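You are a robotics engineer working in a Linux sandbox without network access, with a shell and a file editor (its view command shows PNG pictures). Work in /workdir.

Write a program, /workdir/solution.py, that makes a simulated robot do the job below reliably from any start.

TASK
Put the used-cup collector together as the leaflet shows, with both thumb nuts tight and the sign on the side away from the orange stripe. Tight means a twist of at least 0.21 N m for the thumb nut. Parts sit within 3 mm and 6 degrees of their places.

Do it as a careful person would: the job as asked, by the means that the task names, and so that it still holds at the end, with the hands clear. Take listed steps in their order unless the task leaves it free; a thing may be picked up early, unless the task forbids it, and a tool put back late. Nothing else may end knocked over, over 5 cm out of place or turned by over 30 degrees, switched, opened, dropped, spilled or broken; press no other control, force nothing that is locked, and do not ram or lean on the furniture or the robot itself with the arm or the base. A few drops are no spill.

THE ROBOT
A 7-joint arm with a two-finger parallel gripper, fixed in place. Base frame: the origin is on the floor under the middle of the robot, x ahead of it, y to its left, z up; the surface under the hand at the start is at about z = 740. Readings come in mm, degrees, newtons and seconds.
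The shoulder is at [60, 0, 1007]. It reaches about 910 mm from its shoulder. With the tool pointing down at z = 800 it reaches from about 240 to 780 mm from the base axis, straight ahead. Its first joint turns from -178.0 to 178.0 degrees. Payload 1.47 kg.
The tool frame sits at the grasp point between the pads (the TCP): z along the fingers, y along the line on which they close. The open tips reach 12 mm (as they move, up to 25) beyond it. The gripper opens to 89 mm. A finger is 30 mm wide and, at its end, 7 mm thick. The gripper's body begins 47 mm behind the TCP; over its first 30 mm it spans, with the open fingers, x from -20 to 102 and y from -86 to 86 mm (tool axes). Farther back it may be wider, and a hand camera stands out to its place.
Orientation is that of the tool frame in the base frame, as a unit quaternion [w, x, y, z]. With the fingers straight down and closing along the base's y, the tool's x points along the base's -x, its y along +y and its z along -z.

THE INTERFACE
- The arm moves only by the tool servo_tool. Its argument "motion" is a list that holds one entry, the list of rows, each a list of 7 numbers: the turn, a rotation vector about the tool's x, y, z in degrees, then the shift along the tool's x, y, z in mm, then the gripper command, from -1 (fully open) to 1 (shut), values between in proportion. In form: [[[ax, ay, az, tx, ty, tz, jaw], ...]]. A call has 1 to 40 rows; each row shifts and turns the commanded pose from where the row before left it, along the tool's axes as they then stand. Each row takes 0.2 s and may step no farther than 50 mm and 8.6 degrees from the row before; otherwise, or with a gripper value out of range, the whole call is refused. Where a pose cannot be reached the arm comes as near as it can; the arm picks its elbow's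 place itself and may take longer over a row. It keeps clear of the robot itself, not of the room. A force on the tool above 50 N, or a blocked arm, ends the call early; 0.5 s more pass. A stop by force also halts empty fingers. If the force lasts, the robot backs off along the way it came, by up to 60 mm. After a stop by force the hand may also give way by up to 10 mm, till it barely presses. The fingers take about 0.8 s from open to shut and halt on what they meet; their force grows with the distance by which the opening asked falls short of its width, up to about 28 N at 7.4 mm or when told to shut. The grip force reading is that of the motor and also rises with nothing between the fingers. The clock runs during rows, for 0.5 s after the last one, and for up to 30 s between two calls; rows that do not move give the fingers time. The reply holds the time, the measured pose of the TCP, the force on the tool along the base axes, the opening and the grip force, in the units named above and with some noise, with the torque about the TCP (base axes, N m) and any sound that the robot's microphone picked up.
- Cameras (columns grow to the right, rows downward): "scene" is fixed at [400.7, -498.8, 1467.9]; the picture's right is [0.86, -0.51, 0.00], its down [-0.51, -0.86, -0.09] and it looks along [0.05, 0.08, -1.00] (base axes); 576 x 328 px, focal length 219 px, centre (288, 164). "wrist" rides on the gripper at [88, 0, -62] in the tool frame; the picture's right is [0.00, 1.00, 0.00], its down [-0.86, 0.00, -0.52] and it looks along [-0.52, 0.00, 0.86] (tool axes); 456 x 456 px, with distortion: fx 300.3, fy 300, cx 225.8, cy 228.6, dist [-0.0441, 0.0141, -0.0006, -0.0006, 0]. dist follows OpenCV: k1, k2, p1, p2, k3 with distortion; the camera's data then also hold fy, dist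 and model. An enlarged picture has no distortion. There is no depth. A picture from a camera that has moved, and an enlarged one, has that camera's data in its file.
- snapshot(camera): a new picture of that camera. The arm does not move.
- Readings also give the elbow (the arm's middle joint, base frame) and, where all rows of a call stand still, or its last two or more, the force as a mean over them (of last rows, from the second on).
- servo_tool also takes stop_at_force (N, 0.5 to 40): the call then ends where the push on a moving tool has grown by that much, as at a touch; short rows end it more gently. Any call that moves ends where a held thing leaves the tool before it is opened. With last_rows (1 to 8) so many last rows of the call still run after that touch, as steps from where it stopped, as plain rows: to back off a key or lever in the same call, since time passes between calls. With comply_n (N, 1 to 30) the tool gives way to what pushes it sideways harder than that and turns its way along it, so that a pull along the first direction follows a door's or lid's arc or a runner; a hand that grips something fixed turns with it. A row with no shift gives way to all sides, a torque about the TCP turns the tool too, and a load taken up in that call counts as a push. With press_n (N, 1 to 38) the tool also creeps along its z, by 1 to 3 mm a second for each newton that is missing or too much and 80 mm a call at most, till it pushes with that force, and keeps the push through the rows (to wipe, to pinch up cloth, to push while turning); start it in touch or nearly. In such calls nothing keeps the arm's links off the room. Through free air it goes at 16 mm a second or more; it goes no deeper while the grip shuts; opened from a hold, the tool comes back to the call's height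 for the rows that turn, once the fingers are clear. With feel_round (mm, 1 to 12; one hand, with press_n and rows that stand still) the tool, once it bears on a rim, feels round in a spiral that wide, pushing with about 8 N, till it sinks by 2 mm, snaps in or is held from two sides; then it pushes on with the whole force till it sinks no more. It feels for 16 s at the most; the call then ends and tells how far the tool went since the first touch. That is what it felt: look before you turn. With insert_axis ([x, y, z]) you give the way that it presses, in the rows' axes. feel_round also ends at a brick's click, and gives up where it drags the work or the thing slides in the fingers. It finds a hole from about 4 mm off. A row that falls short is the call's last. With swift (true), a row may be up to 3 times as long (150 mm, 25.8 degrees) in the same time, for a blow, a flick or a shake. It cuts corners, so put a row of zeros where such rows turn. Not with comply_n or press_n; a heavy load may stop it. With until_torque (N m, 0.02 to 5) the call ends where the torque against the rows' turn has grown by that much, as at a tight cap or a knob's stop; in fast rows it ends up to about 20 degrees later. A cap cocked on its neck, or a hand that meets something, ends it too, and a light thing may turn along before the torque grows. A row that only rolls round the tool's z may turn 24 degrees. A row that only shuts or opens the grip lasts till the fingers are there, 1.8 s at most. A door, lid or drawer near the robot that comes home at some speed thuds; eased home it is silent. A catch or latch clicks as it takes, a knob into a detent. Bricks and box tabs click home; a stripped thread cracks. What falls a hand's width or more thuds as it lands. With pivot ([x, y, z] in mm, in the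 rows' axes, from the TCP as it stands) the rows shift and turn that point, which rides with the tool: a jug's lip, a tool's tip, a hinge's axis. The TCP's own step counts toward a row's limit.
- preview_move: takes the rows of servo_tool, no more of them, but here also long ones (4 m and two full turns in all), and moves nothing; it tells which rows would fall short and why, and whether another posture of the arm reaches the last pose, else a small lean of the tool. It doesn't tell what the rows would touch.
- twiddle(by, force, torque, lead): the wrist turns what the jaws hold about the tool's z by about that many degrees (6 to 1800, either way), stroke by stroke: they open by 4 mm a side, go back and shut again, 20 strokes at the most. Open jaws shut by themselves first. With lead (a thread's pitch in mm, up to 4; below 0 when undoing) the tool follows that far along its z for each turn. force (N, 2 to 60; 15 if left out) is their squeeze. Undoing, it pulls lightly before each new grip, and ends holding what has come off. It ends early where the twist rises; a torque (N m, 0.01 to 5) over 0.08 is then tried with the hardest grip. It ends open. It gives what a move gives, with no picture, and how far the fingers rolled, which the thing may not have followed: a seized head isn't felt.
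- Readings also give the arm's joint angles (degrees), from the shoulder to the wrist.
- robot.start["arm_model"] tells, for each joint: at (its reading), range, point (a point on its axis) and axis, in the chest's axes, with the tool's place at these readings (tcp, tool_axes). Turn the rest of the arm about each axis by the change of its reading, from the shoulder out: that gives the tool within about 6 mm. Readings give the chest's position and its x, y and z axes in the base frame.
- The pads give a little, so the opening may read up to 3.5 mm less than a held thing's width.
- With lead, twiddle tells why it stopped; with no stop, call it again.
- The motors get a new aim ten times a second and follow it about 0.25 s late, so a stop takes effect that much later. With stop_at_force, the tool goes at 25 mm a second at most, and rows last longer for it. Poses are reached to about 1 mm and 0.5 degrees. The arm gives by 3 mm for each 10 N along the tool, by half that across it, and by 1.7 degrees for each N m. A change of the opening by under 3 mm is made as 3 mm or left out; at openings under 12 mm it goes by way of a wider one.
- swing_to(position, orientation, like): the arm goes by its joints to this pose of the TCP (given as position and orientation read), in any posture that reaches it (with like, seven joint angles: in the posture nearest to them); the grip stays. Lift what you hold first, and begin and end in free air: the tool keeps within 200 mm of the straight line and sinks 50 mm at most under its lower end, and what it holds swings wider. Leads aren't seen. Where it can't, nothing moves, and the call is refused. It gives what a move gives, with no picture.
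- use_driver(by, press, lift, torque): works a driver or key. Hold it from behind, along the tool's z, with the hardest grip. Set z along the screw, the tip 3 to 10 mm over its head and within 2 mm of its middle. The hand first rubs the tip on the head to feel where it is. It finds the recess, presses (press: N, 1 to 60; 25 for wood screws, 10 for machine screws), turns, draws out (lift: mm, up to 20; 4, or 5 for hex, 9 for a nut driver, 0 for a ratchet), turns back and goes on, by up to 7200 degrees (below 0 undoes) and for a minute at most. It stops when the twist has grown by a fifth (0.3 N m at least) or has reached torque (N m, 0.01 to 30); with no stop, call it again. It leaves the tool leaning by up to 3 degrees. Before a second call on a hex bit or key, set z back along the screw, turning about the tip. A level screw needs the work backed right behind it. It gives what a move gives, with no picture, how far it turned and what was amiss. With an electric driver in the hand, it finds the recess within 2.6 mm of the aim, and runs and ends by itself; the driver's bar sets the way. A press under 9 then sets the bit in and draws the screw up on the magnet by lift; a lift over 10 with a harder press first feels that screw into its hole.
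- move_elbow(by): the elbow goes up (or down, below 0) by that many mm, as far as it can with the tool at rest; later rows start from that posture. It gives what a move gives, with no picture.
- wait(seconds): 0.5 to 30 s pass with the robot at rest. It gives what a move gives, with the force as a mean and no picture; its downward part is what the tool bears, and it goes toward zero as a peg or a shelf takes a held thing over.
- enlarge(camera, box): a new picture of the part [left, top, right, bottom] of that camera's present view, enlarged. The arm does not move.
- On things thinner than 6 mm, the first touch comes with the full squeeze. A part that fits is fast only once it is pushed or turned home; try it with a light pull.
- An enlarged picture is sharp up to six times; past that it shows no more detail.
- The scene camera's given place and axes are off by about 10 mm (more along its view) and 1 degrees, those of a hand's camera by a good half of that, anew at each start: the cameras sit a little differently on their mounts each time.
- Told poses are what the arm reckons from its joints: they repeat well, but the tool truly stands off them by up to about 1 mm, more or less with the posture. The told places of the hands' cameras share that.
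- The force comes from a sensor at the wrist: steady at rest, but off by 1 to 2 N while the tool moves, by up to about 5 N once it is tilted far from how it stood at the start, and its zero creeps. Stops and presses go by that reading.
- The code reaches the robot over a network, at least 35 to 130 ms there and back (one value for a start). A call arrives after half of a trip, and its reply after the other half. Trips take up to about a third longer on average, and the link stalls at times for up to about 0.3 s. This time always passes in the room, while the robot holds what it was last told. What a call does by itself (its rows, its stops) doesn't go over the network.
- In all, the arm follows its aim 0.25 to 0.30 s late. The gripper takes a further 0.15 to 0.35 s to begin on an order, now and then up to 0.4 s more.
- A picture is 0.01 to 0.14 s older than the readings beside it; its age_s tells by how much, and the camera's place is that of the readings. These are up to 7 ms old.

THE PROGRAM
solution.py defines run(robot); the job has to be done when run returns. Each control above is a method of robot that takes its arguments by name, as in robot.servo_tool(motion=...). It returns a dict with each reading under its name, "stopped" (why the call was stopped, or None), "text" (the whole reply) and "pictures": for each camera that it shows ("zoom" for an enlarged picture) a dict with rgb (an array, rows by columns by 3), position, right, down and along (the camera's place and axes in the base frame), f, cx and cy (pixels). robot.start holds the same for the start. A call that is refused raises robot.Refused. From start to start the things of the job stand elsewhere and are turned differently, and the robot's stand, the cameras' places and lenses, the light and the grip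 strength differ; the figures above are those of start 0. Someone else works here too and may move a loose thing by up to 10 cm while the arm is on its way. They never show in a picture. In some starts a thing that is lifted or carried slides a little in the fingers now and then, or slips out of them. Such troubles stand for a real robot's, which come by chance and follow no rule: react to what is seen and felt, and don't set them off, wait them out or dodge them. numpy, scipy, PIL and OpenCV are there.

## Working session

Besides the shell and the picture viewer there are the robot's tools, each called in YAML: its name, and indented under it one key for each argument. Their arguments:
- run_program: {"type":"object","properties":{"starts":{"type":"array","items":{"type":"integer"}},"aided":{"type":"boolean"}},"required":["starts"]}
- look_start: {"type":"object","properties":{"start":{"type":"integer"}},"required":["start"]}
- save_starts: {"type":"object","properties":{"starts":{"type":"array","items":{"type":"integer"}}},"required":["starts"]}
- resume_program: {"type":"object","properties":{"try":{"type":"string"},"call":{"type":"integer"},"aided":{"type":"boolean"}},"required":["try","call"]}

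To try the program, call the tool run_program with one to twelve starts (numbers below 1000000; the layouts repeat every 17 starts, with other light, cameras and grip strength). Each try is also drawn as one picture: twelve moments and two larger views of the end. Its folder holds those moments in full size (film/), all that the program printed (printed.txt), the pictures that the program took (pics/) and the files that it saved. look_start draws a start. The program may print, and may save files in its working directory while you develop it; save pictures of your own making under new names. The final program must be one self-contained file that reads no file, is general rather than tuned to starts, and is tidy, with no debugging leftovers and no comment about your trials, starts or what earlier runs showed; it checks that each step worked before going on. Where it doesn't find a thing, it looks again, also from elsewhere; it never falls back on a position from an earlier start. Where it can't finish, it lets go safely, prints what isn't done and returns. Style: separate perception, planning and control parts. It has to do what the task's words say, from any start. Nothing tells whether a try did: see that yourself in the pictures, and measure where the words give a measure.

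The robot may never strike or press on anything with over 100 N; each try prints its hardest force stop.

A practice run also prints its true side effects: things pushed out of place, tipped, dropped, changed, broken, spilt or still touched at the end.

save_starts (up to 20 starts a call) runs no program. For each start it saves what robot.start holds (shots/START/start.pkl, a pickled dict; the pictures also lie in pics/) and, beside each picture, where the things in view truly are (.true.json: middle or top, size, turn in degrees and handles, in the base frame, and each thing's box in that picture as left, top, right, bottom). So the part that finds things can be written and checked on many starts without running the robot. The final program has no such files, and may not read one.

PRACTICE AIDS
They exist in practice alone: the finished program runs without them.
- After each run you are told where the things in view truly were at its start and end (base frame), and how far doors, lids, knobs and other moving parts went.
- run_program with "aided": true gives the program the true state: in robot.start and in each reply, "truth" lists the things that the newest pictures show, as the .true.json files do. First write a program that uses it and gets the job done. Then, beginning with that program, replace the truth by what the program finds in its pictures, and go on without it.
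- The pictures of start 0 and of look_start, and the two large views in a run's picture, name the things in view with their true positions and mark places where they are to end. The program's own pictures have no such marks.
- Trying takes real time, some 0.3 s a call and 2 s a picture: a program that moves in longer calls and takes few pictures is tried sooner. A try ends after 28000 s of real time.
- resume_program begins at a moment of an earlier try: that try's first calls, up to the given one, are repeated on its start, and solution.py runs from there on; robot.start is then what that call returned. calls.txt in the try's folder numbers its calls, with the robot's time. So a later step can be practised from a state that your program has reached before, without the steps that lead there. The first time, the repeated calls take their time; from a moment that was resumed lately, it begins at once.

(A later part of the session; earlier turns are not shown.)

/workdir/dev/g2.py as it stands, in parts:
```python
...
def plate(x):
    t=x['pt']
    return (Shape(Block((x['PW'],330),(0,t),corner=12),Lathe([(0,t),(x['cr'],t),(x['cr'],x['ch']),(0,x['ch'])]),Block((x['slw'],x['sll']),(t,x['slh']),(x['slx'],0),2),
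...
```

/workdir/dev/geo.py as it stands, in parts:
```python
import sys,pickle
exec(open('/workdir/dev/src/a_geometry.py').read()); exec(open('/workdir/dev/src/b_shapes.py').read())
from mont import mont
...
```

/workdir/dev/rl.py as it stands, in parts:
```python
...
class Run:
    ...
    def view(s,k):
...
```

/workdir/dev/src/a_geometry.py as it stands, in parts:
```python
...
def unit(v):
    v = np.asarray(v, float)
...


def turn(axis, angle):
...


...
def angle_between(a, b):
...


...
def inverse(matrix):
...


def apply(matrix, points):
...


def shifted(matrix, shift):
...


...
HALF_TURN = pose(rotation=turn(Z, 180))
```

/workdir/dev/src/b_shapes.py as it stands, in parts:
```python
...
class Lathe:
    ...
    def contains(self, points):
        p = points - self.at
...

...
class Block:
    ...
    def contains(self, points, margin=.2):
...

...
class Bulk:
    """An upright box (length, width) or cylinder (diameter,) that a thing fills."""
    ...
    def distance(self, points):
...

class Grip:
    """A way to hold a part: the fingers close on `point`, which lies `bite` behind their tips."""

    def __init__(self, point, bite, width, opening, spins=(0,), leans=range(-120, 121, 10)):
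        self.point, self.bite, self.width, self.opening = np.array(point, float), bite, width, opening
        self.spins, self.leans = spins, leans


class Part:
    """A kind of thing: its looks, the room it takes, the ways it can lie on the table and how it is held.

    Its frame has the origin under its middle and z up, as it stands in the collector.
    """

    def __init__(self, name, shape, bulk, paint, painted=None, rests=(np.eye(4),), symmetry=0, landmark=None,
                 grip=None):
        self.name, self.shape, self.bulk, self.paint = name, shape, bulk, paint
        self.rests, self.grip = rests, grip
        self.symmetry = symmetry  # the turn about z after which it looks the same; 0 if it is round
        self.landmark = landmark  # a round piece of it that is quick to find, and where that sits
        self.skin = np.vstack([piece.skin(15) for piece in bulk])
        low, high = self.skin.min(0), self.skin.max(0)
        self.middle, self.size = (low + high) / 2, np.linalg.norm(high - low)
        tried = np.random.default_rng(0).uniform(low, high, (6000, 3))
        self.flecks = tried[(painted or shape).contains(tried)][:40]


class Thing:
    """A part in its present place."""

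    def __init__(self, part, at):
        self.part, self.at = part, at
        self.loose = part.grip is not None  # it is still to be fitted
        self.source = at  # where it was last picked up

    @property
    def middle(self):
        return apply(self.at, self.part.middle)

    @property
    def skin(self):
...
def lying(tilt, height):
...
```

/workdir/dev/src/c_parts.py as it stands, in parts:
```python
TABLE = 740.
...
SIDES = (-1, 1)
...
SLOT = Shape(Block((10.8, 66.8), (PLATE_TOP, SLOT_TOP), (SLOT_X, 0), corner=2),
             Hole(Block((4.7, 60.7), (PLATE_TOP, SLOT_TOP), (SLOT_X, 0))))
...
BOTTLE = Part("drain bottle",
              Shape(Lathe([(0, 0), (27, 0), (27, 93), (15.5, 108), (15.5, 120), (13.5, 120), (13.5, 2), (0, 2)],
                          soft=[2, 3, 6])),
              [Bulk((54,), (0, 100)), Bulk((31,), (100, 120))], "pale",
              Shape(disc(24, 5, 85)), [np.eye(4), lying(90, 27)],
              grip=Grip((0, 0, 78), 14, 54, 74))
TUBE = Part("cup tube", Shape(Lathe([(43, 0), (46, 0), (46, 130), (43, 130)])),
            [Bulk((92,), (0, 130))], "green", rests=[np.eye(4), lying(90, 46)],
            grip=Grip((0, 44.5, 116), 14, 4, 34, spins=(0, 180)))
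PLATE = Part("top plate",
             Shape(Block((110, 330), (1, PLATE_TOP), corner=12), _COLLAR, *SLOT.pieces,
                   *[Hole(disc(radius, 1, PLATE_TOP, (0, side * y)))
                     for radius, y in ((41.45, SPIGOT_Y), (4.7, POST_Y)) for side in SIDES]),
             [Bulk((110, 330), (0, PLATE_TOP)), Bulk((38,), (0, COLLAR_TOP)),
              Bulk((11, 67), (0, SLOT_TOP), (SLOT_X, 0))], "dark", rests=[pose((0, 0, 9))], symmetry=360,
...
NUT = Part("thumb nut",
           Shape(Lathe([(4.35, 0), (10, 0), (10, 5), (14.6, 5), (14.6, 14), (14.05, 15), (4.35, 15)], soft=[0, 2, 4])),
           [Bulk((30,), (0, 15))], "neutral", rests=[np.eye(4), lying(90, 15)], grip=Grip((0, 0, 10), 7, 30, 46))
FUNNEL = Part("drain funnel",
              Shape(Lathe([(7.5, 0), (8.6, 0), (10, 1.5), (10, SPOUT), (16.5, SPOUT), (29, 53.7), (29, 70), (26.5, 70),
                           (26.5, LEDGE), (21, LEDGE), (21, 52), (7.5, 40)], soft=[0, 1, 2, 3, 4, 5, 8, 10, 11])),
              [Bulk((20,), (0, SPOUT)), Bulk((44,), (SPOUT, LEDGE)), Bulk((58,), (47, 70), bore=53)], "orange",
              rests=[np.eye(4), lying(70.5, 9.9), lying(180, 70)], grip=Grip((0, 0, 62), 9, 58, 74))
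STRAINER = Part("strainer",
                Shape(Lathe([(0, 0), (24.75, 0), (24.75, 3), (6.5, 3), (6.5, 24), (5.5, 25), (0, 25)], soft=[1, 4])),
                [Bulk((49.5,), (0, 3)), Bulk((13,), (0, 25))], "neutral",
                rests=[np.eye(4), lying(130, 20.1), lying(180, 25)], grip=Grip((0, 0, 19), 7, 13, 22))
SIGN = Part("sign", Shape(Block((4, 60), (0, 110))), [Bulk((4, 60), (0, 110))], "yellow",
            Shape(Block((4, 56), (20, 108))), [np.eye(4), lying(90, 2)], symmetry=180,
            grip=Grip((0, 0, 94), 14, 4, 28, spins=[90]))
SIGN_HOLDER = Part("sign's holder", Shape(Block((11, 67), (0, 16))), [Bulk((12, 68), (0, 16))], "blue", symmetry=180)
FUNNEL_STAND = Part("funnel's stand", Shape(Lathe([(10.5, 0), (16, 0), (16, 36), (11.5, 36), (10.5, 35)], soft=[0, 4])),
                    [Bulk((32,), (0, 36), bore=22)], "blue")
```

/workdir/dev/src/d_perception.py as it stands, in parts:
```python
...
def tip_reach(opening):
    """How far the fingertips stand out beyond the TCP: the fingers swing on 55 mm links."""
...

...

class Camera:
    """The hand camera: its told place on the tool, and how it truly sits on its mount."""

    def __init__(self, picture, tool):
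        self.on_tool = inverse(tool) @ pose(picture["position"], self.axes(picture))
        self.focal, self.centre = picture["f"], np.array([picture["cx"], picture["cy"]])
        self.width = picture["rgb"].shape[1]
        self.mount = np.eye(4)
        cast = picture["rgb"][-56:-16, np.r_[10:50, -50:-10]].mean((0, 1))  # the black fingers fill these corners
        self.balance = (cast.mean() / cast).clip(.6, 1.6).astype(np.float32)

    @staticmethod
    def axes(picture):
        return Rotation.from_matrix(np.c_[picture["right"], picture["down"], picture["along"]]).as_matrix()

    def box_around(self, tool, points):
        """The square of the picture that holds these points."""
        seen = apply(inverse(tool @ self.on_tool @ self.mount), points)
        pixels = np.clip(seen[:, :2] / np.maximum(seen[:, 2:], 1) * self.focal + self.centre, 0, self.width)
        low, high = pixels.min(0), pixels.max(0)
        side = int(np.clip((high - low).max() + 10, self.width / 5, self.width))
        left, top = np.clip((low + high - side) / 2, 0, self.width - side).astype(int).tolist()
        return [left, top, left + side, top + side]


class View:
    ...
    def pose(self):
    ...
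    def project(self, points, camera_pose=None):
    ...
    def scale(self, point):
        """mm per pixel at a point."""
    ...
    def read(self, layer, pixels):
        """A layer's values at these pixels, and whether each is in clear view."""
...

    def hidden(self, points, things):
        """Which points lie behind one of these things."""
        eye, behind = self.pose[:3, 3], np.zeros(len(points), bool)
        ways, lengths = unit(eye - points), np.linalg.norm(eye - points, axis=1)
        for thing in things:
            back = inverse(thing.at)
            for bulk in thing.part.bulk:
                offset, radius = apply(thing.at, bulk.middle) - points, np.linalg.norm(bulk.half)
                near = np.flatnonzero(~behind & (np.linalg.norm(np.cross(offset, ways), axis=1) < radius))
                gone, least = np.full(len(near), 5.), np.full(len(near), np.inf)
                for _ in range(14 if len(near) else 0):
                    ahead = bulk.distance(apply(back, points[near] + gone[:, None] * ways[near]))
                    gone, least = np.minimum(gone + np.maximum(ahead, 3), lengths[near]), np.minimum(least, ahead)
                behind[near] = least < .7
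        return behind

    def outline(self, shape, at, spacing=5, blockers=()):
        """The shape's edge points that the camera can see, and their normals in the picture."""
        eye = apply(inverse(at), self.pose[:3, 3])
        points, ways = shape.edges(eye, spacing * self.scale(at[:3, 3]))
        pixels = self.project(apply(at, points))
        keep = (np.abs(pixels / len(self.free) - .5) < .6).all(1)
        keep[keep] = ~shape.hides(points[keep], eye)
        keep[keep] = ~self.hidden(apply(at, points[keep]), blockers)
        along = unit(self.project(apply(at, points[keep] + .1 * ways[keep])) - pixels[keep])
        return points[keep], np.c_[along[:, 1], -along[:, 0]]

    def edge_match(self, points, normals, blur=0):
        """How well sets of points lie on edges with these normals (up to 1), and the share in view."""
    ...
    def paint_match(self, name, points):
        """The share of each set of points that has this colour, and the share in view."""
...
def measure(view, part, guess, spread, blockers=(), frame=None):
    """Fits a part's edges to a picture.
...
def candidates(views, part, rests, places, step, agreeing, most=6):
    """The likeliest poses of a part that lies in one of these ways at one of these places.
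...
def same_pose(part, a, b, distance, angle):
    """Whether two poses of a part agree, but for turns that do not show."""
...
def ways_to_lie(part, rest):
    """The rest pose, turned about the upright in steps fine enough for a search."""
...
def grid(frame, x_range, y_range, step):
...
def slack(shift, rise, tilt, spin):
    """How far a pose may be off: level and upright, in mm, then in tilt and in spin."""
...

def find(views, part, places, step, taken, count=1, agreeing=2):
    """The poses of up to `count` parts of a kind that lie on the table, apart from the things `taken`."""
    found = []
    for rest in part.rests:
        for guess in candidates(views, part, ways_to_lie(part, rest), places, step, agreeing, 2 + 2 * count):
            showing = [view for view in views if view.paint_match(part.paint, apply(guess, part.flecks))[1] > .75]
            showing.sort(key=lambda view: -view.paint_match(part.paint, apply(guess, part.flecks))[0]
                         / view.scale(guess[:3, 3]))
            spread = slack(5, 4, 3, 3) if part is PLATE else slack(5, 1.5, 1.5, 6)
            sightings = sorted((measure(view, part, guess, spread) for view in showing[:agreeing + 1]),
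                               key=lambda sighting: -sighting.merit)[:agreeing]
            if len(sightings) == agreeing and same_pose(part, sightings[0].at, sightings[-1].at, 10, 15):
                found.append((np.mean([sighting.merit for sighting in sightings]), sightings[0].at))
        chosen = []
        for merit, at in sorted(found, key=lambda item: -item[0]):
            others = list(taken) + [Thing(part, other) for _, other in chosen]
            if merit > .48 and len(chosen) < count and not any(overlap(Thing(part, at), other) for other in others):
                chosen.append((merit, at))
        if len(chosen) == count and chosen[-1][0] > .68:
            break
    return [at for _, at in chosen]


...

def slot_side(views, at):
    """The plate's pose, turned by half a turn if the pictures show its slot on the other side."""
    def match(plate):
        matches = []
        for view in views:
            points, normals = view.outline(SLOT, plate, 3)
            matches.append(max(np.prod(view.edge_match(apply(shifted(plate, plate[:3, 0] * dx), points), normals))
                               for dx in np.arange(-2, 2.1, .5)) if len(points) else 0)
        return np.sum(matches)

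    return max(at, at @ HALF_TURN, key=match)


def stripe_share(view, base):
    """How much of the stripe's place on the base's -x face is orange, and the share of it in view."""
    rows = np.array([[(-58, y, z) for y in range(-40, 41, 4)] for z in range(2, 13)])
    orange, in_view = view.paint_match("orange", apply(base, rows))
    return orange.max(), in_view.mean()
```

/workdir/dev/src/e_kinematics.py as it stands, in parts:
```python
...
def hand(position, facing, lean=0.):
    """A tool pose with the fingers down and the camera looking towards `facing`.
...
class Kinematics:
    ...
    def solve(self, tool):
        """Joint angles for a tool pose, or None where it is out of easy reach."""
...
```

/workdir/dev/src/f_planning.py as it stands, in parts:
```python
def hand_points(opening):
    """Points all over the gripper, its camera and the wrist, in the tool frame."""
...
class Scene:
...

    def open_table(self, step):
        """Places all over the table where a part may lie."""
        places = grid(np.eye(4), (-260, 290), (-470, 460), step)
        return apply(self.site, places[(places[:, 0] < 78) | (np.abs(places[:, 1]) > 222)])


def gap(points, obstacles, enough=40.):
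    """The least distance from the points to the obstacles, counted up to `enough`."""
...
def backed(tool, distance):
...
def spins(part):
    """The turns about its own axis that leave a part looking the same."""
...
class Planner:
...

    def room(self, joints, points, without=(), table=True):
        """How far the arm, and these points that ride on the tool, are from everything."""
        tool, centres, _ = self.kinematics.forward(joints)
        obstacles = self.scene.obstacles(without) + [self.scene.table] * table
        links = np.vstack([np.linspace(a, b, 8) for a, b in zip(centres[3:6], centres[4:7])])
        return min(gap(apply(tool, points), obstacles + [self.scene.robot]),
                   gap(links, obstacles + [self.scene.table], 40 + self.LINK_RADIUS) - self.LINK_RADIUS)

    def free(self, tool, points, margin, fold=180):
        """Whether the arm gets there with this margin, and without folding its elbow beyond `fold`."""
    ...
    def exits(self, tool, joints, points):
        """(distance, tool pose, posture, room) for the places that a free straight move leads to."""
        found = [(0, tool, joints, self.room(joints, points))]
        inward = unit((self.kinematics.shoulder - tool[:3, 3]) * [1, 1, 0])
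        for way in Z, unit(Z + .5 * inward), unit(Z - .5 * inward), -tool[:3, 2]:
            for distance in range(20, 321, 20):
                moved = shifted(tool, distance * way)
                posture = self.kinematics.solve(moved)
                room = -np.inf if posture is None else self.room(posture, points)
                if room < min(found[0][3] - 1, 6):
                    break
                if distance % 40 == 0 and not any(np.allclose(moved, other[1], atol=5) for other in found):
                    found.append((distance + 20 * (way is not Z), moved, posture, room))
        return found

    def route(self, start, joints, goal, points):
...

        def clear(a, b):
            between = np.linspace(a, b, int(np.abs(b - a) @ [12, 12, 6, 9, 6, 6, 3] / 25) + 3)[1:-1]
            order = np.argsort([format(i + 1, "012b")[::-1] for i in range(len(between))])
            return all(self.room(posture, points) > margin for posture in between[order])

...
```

```bash
cd /workdir/dev; cp -r src src_v1; python - <<'E'
import re
def sub(f, a, b):
    s=open(f).read(); assert s.count(a)==1, (f, a, s.count(a)); open(f,'w').write(s.replace(a,b))
f='src/b_shapes.py'
s=open(f).read(); s=s[:s.index('class Grip:')]+'''class Grip:
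    """A way to hold a part: the fingers close on `point`, which lies `bite` behind their tips.

    With `floor`, the fingertips end that far beyond the point along the part's x, however they lean.
    """

    def __init__(self, point, bite, width, opening, spins=(0,), leans=range(-120, 121, 10), floor=None):
        self.point, self.bite, self.width, self.opening = np.array(point, float), bite, width, opening
        self.spins, self.leans, self.floor = spins, leans, floor


class Part:
    """A kind of thing: its looks, the room it takes, the ways it can lie on the table and how it is held.

    Its frame has the origin under its middle and z up, as it stands in the collector.
    """

    def __init__(self, name, shape, bulk, paint, painted=None, rests=(np.eye(4),), symmetry=0, landmark=None,
                 grips=(), stopovers=None):
        self.name, self.shape, self.bulk, self.paint = name, shape, bulk, paint
        self.rests, self.grips = rests, grips  # of each, the usual one comes first
        self.stopovers = stopovers or rests[:2]  # the ways it may be set down to be taken anew
        self.symmetry = symmetry  # the turn about z after which it looks the same; 0 if it is round
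        self.landmark = landmark  # a round piece of it that is quick to find, and where that sits
        self.skin = np.vstack([piece.skin(15) for piece in bulk])
        low, high = self.skin.min(0), self.skin.max(0)
        self.middle, self.size = (low + high) / 2, np.linalg.norm(high - low)
        tried = np.random.default_rng(0).uniform(low, high, (6000, 3))
        self.flecks = tried[(painted or shape).contains(tried)][:40]


class Thing:
    """A part in its present place."""

    def __init__(self, part, at):
        self.part, self.at = part, at
        self.loose = bool(part.grips)  # it is still to be fitted
        self.doubtful = False          # it may lie otherwise than `at` says
        self.source = at               # where it was last picked up
        self.tried = []                # the tool poses from which taking it came to nothing

    @property
    def middle(self):
        return apply(self.at, self.part.middle)

    @property
    def skin(self):
        return apply(self.at, self.part.skin)

    @property
    def upright(self):
        return self.at[2, 2] > .97
'''
open(f,'w').write(s)
f='src/c_parts.py'
s=open(f).read()
s=re.sub(r'grip=Grip\((.*)\)\)\n', r'grips=[Grip(\1)])\n', s); open(f,'w').write(s)
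sub(f,'''              rests=[np.eye(4), lying(70.5, 9.9), lying(180, 70)], grips=[Grip((0, 0, 62), 9, 58, 74)])''',
'''              rests=[np.eye(4), lying(70.5, 9.9), lying(180, 70)], stopovers=[lying(70.5, 9.9)],
              grips=[Grip((0, 0, 62), 9, 58, 74)])''')
sub(f,'''                rests=[np.eye(4), lying(130, 20.1), lying(180, 25)], grips=[Grip((0, 0, 19), 7, 13, 22)])''',
'''                rests=[np.eye(4), lying(130, 20.1), lying(180, 25)], stopovers=[np.eye(4), lying(55, 21)],
                grips=[Grip((0, 0, 19), 7, 13, 22), Grip((0, 0, 1.5), 7, 49.5, 66, leans=range(-180, 180, 10))])''')
sub(f,'''            grips=[Grip((0, 0, 94), 14, 4, 28, spins=[90])])''',
'''            stopovers=[lying(90, 2)],
            grips=[Grip((0, 0, 94), 14, 4, 28, spins=[90]),
                   Grip((0, 0, 78), 0, 60, 69, spins=(0, 180), leans=range(30, 91, 10), floor=1.7),
                   Grip((0, 0, 78), 0, 60, 69, spins=(0, 180), leans=range(-90, -29, 10), floor=1.7)])''')
sub(f,'''                   Grip((0, 0, 78), 0, 60, 69, spins=(0, 180), leans=range(30, 91, 10), floor=1.7),
                   Grip((0, 0, 78), 0, 60, 69, spins=(0, 180), leans=range(-90, -29, 10), floor=1.7)])''',
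'''                   Grip((0, 0, 78), 0, 60, 69, (0, 180), [a for a in range(-100, 101, 5) if abs(a) > 25], floor=1.7)])''')
sub(f,'''           [Bulk((30,), (0, 15))], "neutral", rests=[np.eye(4), lying(90, 15)], grips=[Grip((0, 0, 10), 7, 30, 46)])''',
'''           [Bulk((30,), (0, 15))], "neutral", rests=[np.eye(4), lying(90, 15), lying(180, 15)],
           grips=[Grip((0, 0, 10), 7, 30, 46, leans=range(-140, 141, 10))])''')
sub(f,'''grips=[Grip((0, 0, 62), 9, 58, 74)])''','''grips=[Grip((0, 0, 62), 9, 58, 74, leans=range(-140, 141, 10))])''')
s=open(f).read().rstrip()+'''

KIT = {PLATE: 1, TUBE: 2, BOTTLE: 1, FUNNEL: 1, SIGN: 1, STRAINER: 1, NUT: 2}
HOLDERS = {FUNNEL: FUNNEL_STAND, SIGN: SIGN_HOLDER}  # what keeps these upright on the table


'''
open(f,'w').write(s)

f='src/d_perception.py'
s=open(f).read()
a=s.index('    def hidden(self, points, things):'); b=s.index('    def outline(self')
s=s[:a]+s[b:]
s=s.replace('keep[keep] = ~self.hidden(apply(at, points[keep]), blockers)','keep[keep] = ~hidden(apply(at, points[keep]), self.pose[:3, 3], blockers)')
s=s.replace('''class Camera:
''','''def hidden(points, eye, things):
    """Which points lie behind one of these things."""
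    behind = np.zeros(len(points), bool)
    ways, lengths = unit(eye - points), np.linalg.norm(eye - points, axis=1)
    for thing in things:
        back = inverse(thing.at)
        for bulk in thing.part.bulk:
            offset, radius = apply(thing.at, bulk.middle) - points, np.linalg.norm(bulk.half)
            near = np.flatnonzero(~behind & (np.linalg.norm(np.cross(offset, ways), axis=1) < radius))
            gone, least = np.full(len(near), 5.), np.full(len(near), np.inf)
            for _ in range(14 if len(near) else 0):
                ahead = bulk.distance(apply(back, points[near] + gone[:, None] * ways[near]))
                gone, least = np.minimum(gone + np.maximum(ahead, 3), lengths[near]), np.minimum(least, ahead)
            behind[near] = least < .7
    return behind


class Camera:
''')
a=s.index('def find(views'); b=s.index('def slot_side')
s=s[:a]+'''def find(views, part, places, step, taken, count=1, spread=None):
    """The poses of up to `count` parts of a kind that lie on the table, apart from the things `taken`.

    Two pictures have to agree on each. With a `spread`, every way to lie is tried, and that far askew.
    """
    thorough = spread is not None
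    if not thorough:
        spread = slack(5, 4, 3, 3) if part is PLATE else slack(5, 1.5, 1.5, 6)
    found = []
    for rest in part.rests:
        for guess in candidates(views, part, ways_to_lie(part, rest), places, step, 2, 2 + 2 * count):
            paints = [(view, *view.paint_match(part.paint, apply(guess, part.flecks))) for view in views]
            showing = sorted((item for item in paints if item[2] > .75),
                             key=lambda item: -item[1] / item[0].scale(guess[:3, 3]))
            sightings = sorted((measure(view, part, guess, spread, taken * thorough) for view, _, _ in showing[:3]),
                               key=lambda sighting: -sighting.merit)[:2]
            if len(sightings) == 2 and same_pose(part, sightings[0].at, sightings[1].at, 10, 15):
                found.append((np.mean([sighting.merit for sighting in sightings]), sightings[0].at))
        chosen = []
        for merit, at in sorted(found, key=lambda item: -item[0]):
            others = taken + [Thing(part, other) for _, other in chosen]
            if (merit > (.35 if thorough else .48) and len(chosen) < count
                    and not any(overlap(Thing(part, at), other) for other in others)):
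                chosen.append((merit, at))
        if len(chosen) == count and chosen[-1][0] > .68 and not thorough:
            break
    return [right_way_round(views, part, at) for _, at in chosen]


def overlap(a, b):
    """Whether one thing would stand inside the other."""
    if HOLDERS.get(a.part) is b.part or HOLDERS.get(b.part) is a.part:
        return False
    return any(piece.distance(apply(inverse(outer.at), inner.middle)) < 0
               for inner, outer in ((a, b), (b, a)) for piece in outer.part.bulk)


'''+s[b:]
a=s.index('def slot_side'); b=s.index('def stripe_share')
s=s[:a]+'''def slot_match(view, plate):
    points, normals = view.outline(SLOT, plate, 3)
    return max(np.prod(view.edge_match(apply(shifted(plate, plate[:3, 0] * dx), points), normals))
               for dx in np.arange(-2, 2.1, .5)) if len(points) else 0


def text_match(view, sign):
    """How much darker the sign's upper half is than its lower half."""
    halves = np.array([[(0, y, z + low) for y in range(-24, 25) for z in range(46)] for low in (5, 59)])
    red, clear = view.read(view.rgb[..., 0], view.project(apply(sign, halves)))
    return np.log(red[0].mean() / red[1].mean()) * (clear.mean() > .95)


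def right_way_round(views, part, at):
    """Tells apart two poses with the same outline: by the slot of the plate, and by the text of a fallen sign."""
    if part is PLATE:
        return max(at, at @ HALF_TURN, key=lambda plate: sum(slot_match(view, plate) for view in views))
    if part is SIGN and abs(at[2, 2]) < .7:
        return max(at, at @ pose(2 * SIGN.middle, turn(X, 180)),
                   key=lambda sign: sum(text_match(view, sign) for view in views))
    return at


'''+s[b:]
open(f,'w').write(s.rstrip()+'\n\n\n')

f='src/f_planning.py'
sub(f,'''    def open_table(self, step):''','''    def canopy(self):
        """The room that the loose things might take if someone moved them."""
        return [(Bulk((thing.part.size + 150,), (TABLE, thing.skin[:, 2].max())), pose(thing.middle * [1, 1, 0]))
                for thing in self.things if thing.loose]

    def open_table(self, step):''')
sub(f,'''    def room(self, joints, points, without=(), table=True):''','''    def room(self, joints, points, without=(), table=True, more=()):''')
sub(f,'''self.scene.obstacles(without) + [self.scene.table] * table
''','''self.scene.obstacles(without) + [self.scene.table] * table + list(more)
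''')
s=open(f).read(); a=s.index('        def clear(a, b):')
s=s[:a]+'''        def free(posture):
            return self.room(posture, points, more=canopy) > margin

        def clear(a, b):
            on_the_way = np.linspace(a, b, int(np.abs(b - a) @ [12, 12, 6, 9, 6, 6, 3] / 25) + 3)[1:-1]
            coarse_first = np.argsort([format(i + 1, "012b")[::-1] for i in range(len(on_the_way))])
            return all(map(free, on_the_way[coarse_first]))

        exits = self.exits(start, joints, points), self.exits(goal, end, points)
        detours = [self.kinematics.solve(pose(apply(self.scene.site, (x, y, z)), tool[:3, :3]))
                   for z in (220, 300, 150) for x in (-150, -230) for y in (0, -200, 200) for tool in (start, goal)]
        for margin, canopy in (20, self.scene.canopy()), (25, ()), (10, ()):
            outs, ins = ([way for way in ways if free(way[2])] for ways in exits)
            for a, b in sorted(itertools.product(outs, ins), key=lambda pair: pair[0][0] + pair[1][0]):
                if clear(a[2], b[2]):
                    return a[1], [b[2]]
            for via in (posture for posture in detours if posture is not None and free(posture)):
                a = next((a for a in outs if clear(a[2], via)), None)
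                b = a and next((b for b in ins if clear(via, b[2])), None)
                if b:
                    return a[1], [via, b[2]]
        return None

    @staticmethod
    def holds(part, grip):
        """The tool's poses in the part's frame that hold it, the straightest first, and their leans."""
        for lean, spin in itertools.product(sorted(grip.leans, key=abs), grip.spins):
            hold = backed(hand(grip.point, spin, lean), tip_reach(grip.width) - grip.bite)
            if grip.floor:
                hold = shifted(hold, np.sign(hold[0, 2]) * (grip.floor - 15 * abs(hold[0, 0])) * X)
            if gap(apply(hold, _HAND_BODY), [(piece, np.eye(4)) for piece in part.bulk]) > 3:
                yield hold, abs(lean)

    def stance(self, part, at, grip, hold, without=(), margin=2., dislike=lambda tool: 0):
        """The drawback of the best turn of a part at `at` for the hand to stand in this hold, and that turn.

        The hand has to be free there, and also a little way up and back.
        """
        points, options = hand_points(grip.opening), []
        for spin in spins(part):
            tool = at @ spin @ hold
            if abs(tool[2, 1]) > .2 or gap(apply(tool, points), [self.scene.table]) < (-1 if grip.floor else 1):
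                continue
            room = min(gap(apply(shifted(tool, out * unit(Z - tool[:3, 2])), points),
                           self.scene.obstacles(without), 20) for out in (0, 25, 50))
            if room > margin:
                options.append((60 / room + angle_between(tool[:3, 2], -Z) ** 2 / 150 + 30 * abs(tool[2, 1]), spin))
        best = (np.inf, None)
        for drawback, spin in sorted(options, key=lambda option: option[0]):
            if drawback >= best[0]:
                break
            tool = at @ spin @ hold
            postures = [self.kinematics.solve(t) for t in (tool, shifted(tool, 40 * Z), backed(tool, 40))]
            if all(q is not None and self.room(q, points, without, table=False) > margin for q in postures):
                drawback += max(0, abs(postures[0][6]) - 130) / 10 + max(0, postures[0][3] - 140) / 5
                best = min(best, (drawback + dislike(tool), spin), key=lambda option: option[0])
        return best

    def grasp(self, thing, seat):
        """The grip and the hold (tool pose in its frame) to take a thing so that it can be put at `seat`, or None."""
        def dislike(tool):
            eye = (backed(tool, 40) @ self.camera.on_tool)[:3, 3]
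            blocked = hidden(thing.skin[::5], eye, [other for other in self.scene.things if other is not thing])
            alike = [abs(tool[:3, 1] @ old[:3, 1]) > .9 and tool[:3, 2] @ old[:3, 2] > .99 for old in thing.tried]
            return 20 * max(blocked.mean() - .25, 0) + 15 * sum(alike)

        for grip in thing.part.grips:
            least, best = np.inf, None
            for hold, lean in self.holds(thing.part, grip):
                if lean / 2 >= least:
                    break
                picking, spin = self.stance(thing.part, thing.at, grip, hold, [thing], dislike=dislike)
                if picking + lean / 2 < least:
                    drawback = picking + lean / 2 + self.stance(thing.part, seat, grip, hold, [thing])[0]
                    if drawback < least:
                        least, best = drawback, spin @ hold
            if best is not None:
                return grip, best
        return None

    def stopover(self, thing, seat):
        """A free pose on the table from which a thing is easier to take, and the grasp to get it there; or None."""
        obstacles, need = self.scene.obstacles([thing]), thing.part.size / 2 + 45
        spots = [spot for side in SIDES for spot in grid(self.scene.site, (-160, 21), (250 * side, 380 * side), 60)
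                 if gap(spot[None] + 10 * Z, obstacles, need) >= need]
        spots.sort(key=lambda spot: np.linalg.norm(spot - thing.middle))
        for rest in thing.part.stopovers:
            gain = rest[2, 2] - thing.at[2, 2]
            for spot, angle in itertools.product(spots[::3][:4], range(0, 360, 360 if rest[2, 2] > .99 else 90)):
                at = pose(spot, self.scene.site[:3, :3] @ turn(Z, angle)) @ rest
                grasp = gain > -.2 and self.grasp(thing, at)
                if grasp and (gain > .2 or self.grasp(Thing(thing.part, at), seat)):
                    return at, grasp
        return None


'''
s=s.replace('for spot in grid(self.scene.site, (-160, 21), (250 * side, 380 * side), 60)\n                 if gap','for spot in grid(self.scene.site, (-160, 21), (-60, 61), 60) + 310 * side * self.scene.site[:3, 1]\n                 if gap')
s=s.replace('''        spots = [spot for side in SIDES for spot in grid(self.scene.site, (-160, 21), (-60, 61), 60) + 310 * side * self.scene.site[:3, 1]
                 if gap(spot[None] + 10 * Z, obstacles, need) >= need]''','''        spots = [spot for y_range in ((-370, -249), (250, 371)) for spot in grid(self.scene.site, (-160, 21), y_range, 60)
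                 if gap(spot[None] + 10 * Z, obstacles, need) >= need]''')
s=s.replace('''        """(distance, tool pose, posture, room) for the places that a free straight move leads to."""
        found = [(0, tool, joints, self.room(joints, points))]''','''        """(distance, tool pose, posture) for the places that a free straight move leads to."""
        found, least = [(0, tool, joints)], min(self.room(joints, points) - 1, 6)''')
s=s.replace('''                room = -np.inf if posture is None else self.room(posture, points)
                if room < min(found[0][3] - 1, 6):
                    break''','''                if posture is None or self.room(posture, points) < least:
                    break''')
s=s.replace('found.append((distance + 20 * (way is not Z), moved, posture, room))','found.append((distance + 20 * (way is not Z), moved, posture))')
open(f,'w').write(s)
E
grep -n "grips" src/c_parts.py; tail -c 200 src/e_kinematics.py | cat -A | tail -4
```

```text
38:              grips=[Grip((0, 0, 78), 14, 54, 74)])
41:            grips=[Grip((0, 44.5, 116), 14, 4, 34, spins=(0, 180))])
49:             grips=[Grip((0, 0, 14), 6, 38, 46, spins=(0, 180, 90, 270), leans=(0, -5, 5, -10, 10))])
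53:           grips=[Grip((0, 0, 10), 7, 30, 46, leans=range(-140, 141, 10))])
59:              grips=[Grip((0, 0, 62), 9, 58, 74, leans=range(-140, 141, 10))])
64:                grips=[Grip((0, 0, 19), 7, 13, 22), Grip((0, 0, 1.5), 7, 49.5, 66, leans=range(-180, 180, 10))])
68:            grips=[Grip((0, 0, 94), 14, 4, 28, spins=[90]),
            joints[self.FREE] += step * min(1, 25 / np.abs(step).max())$
        return None$
$
$
```

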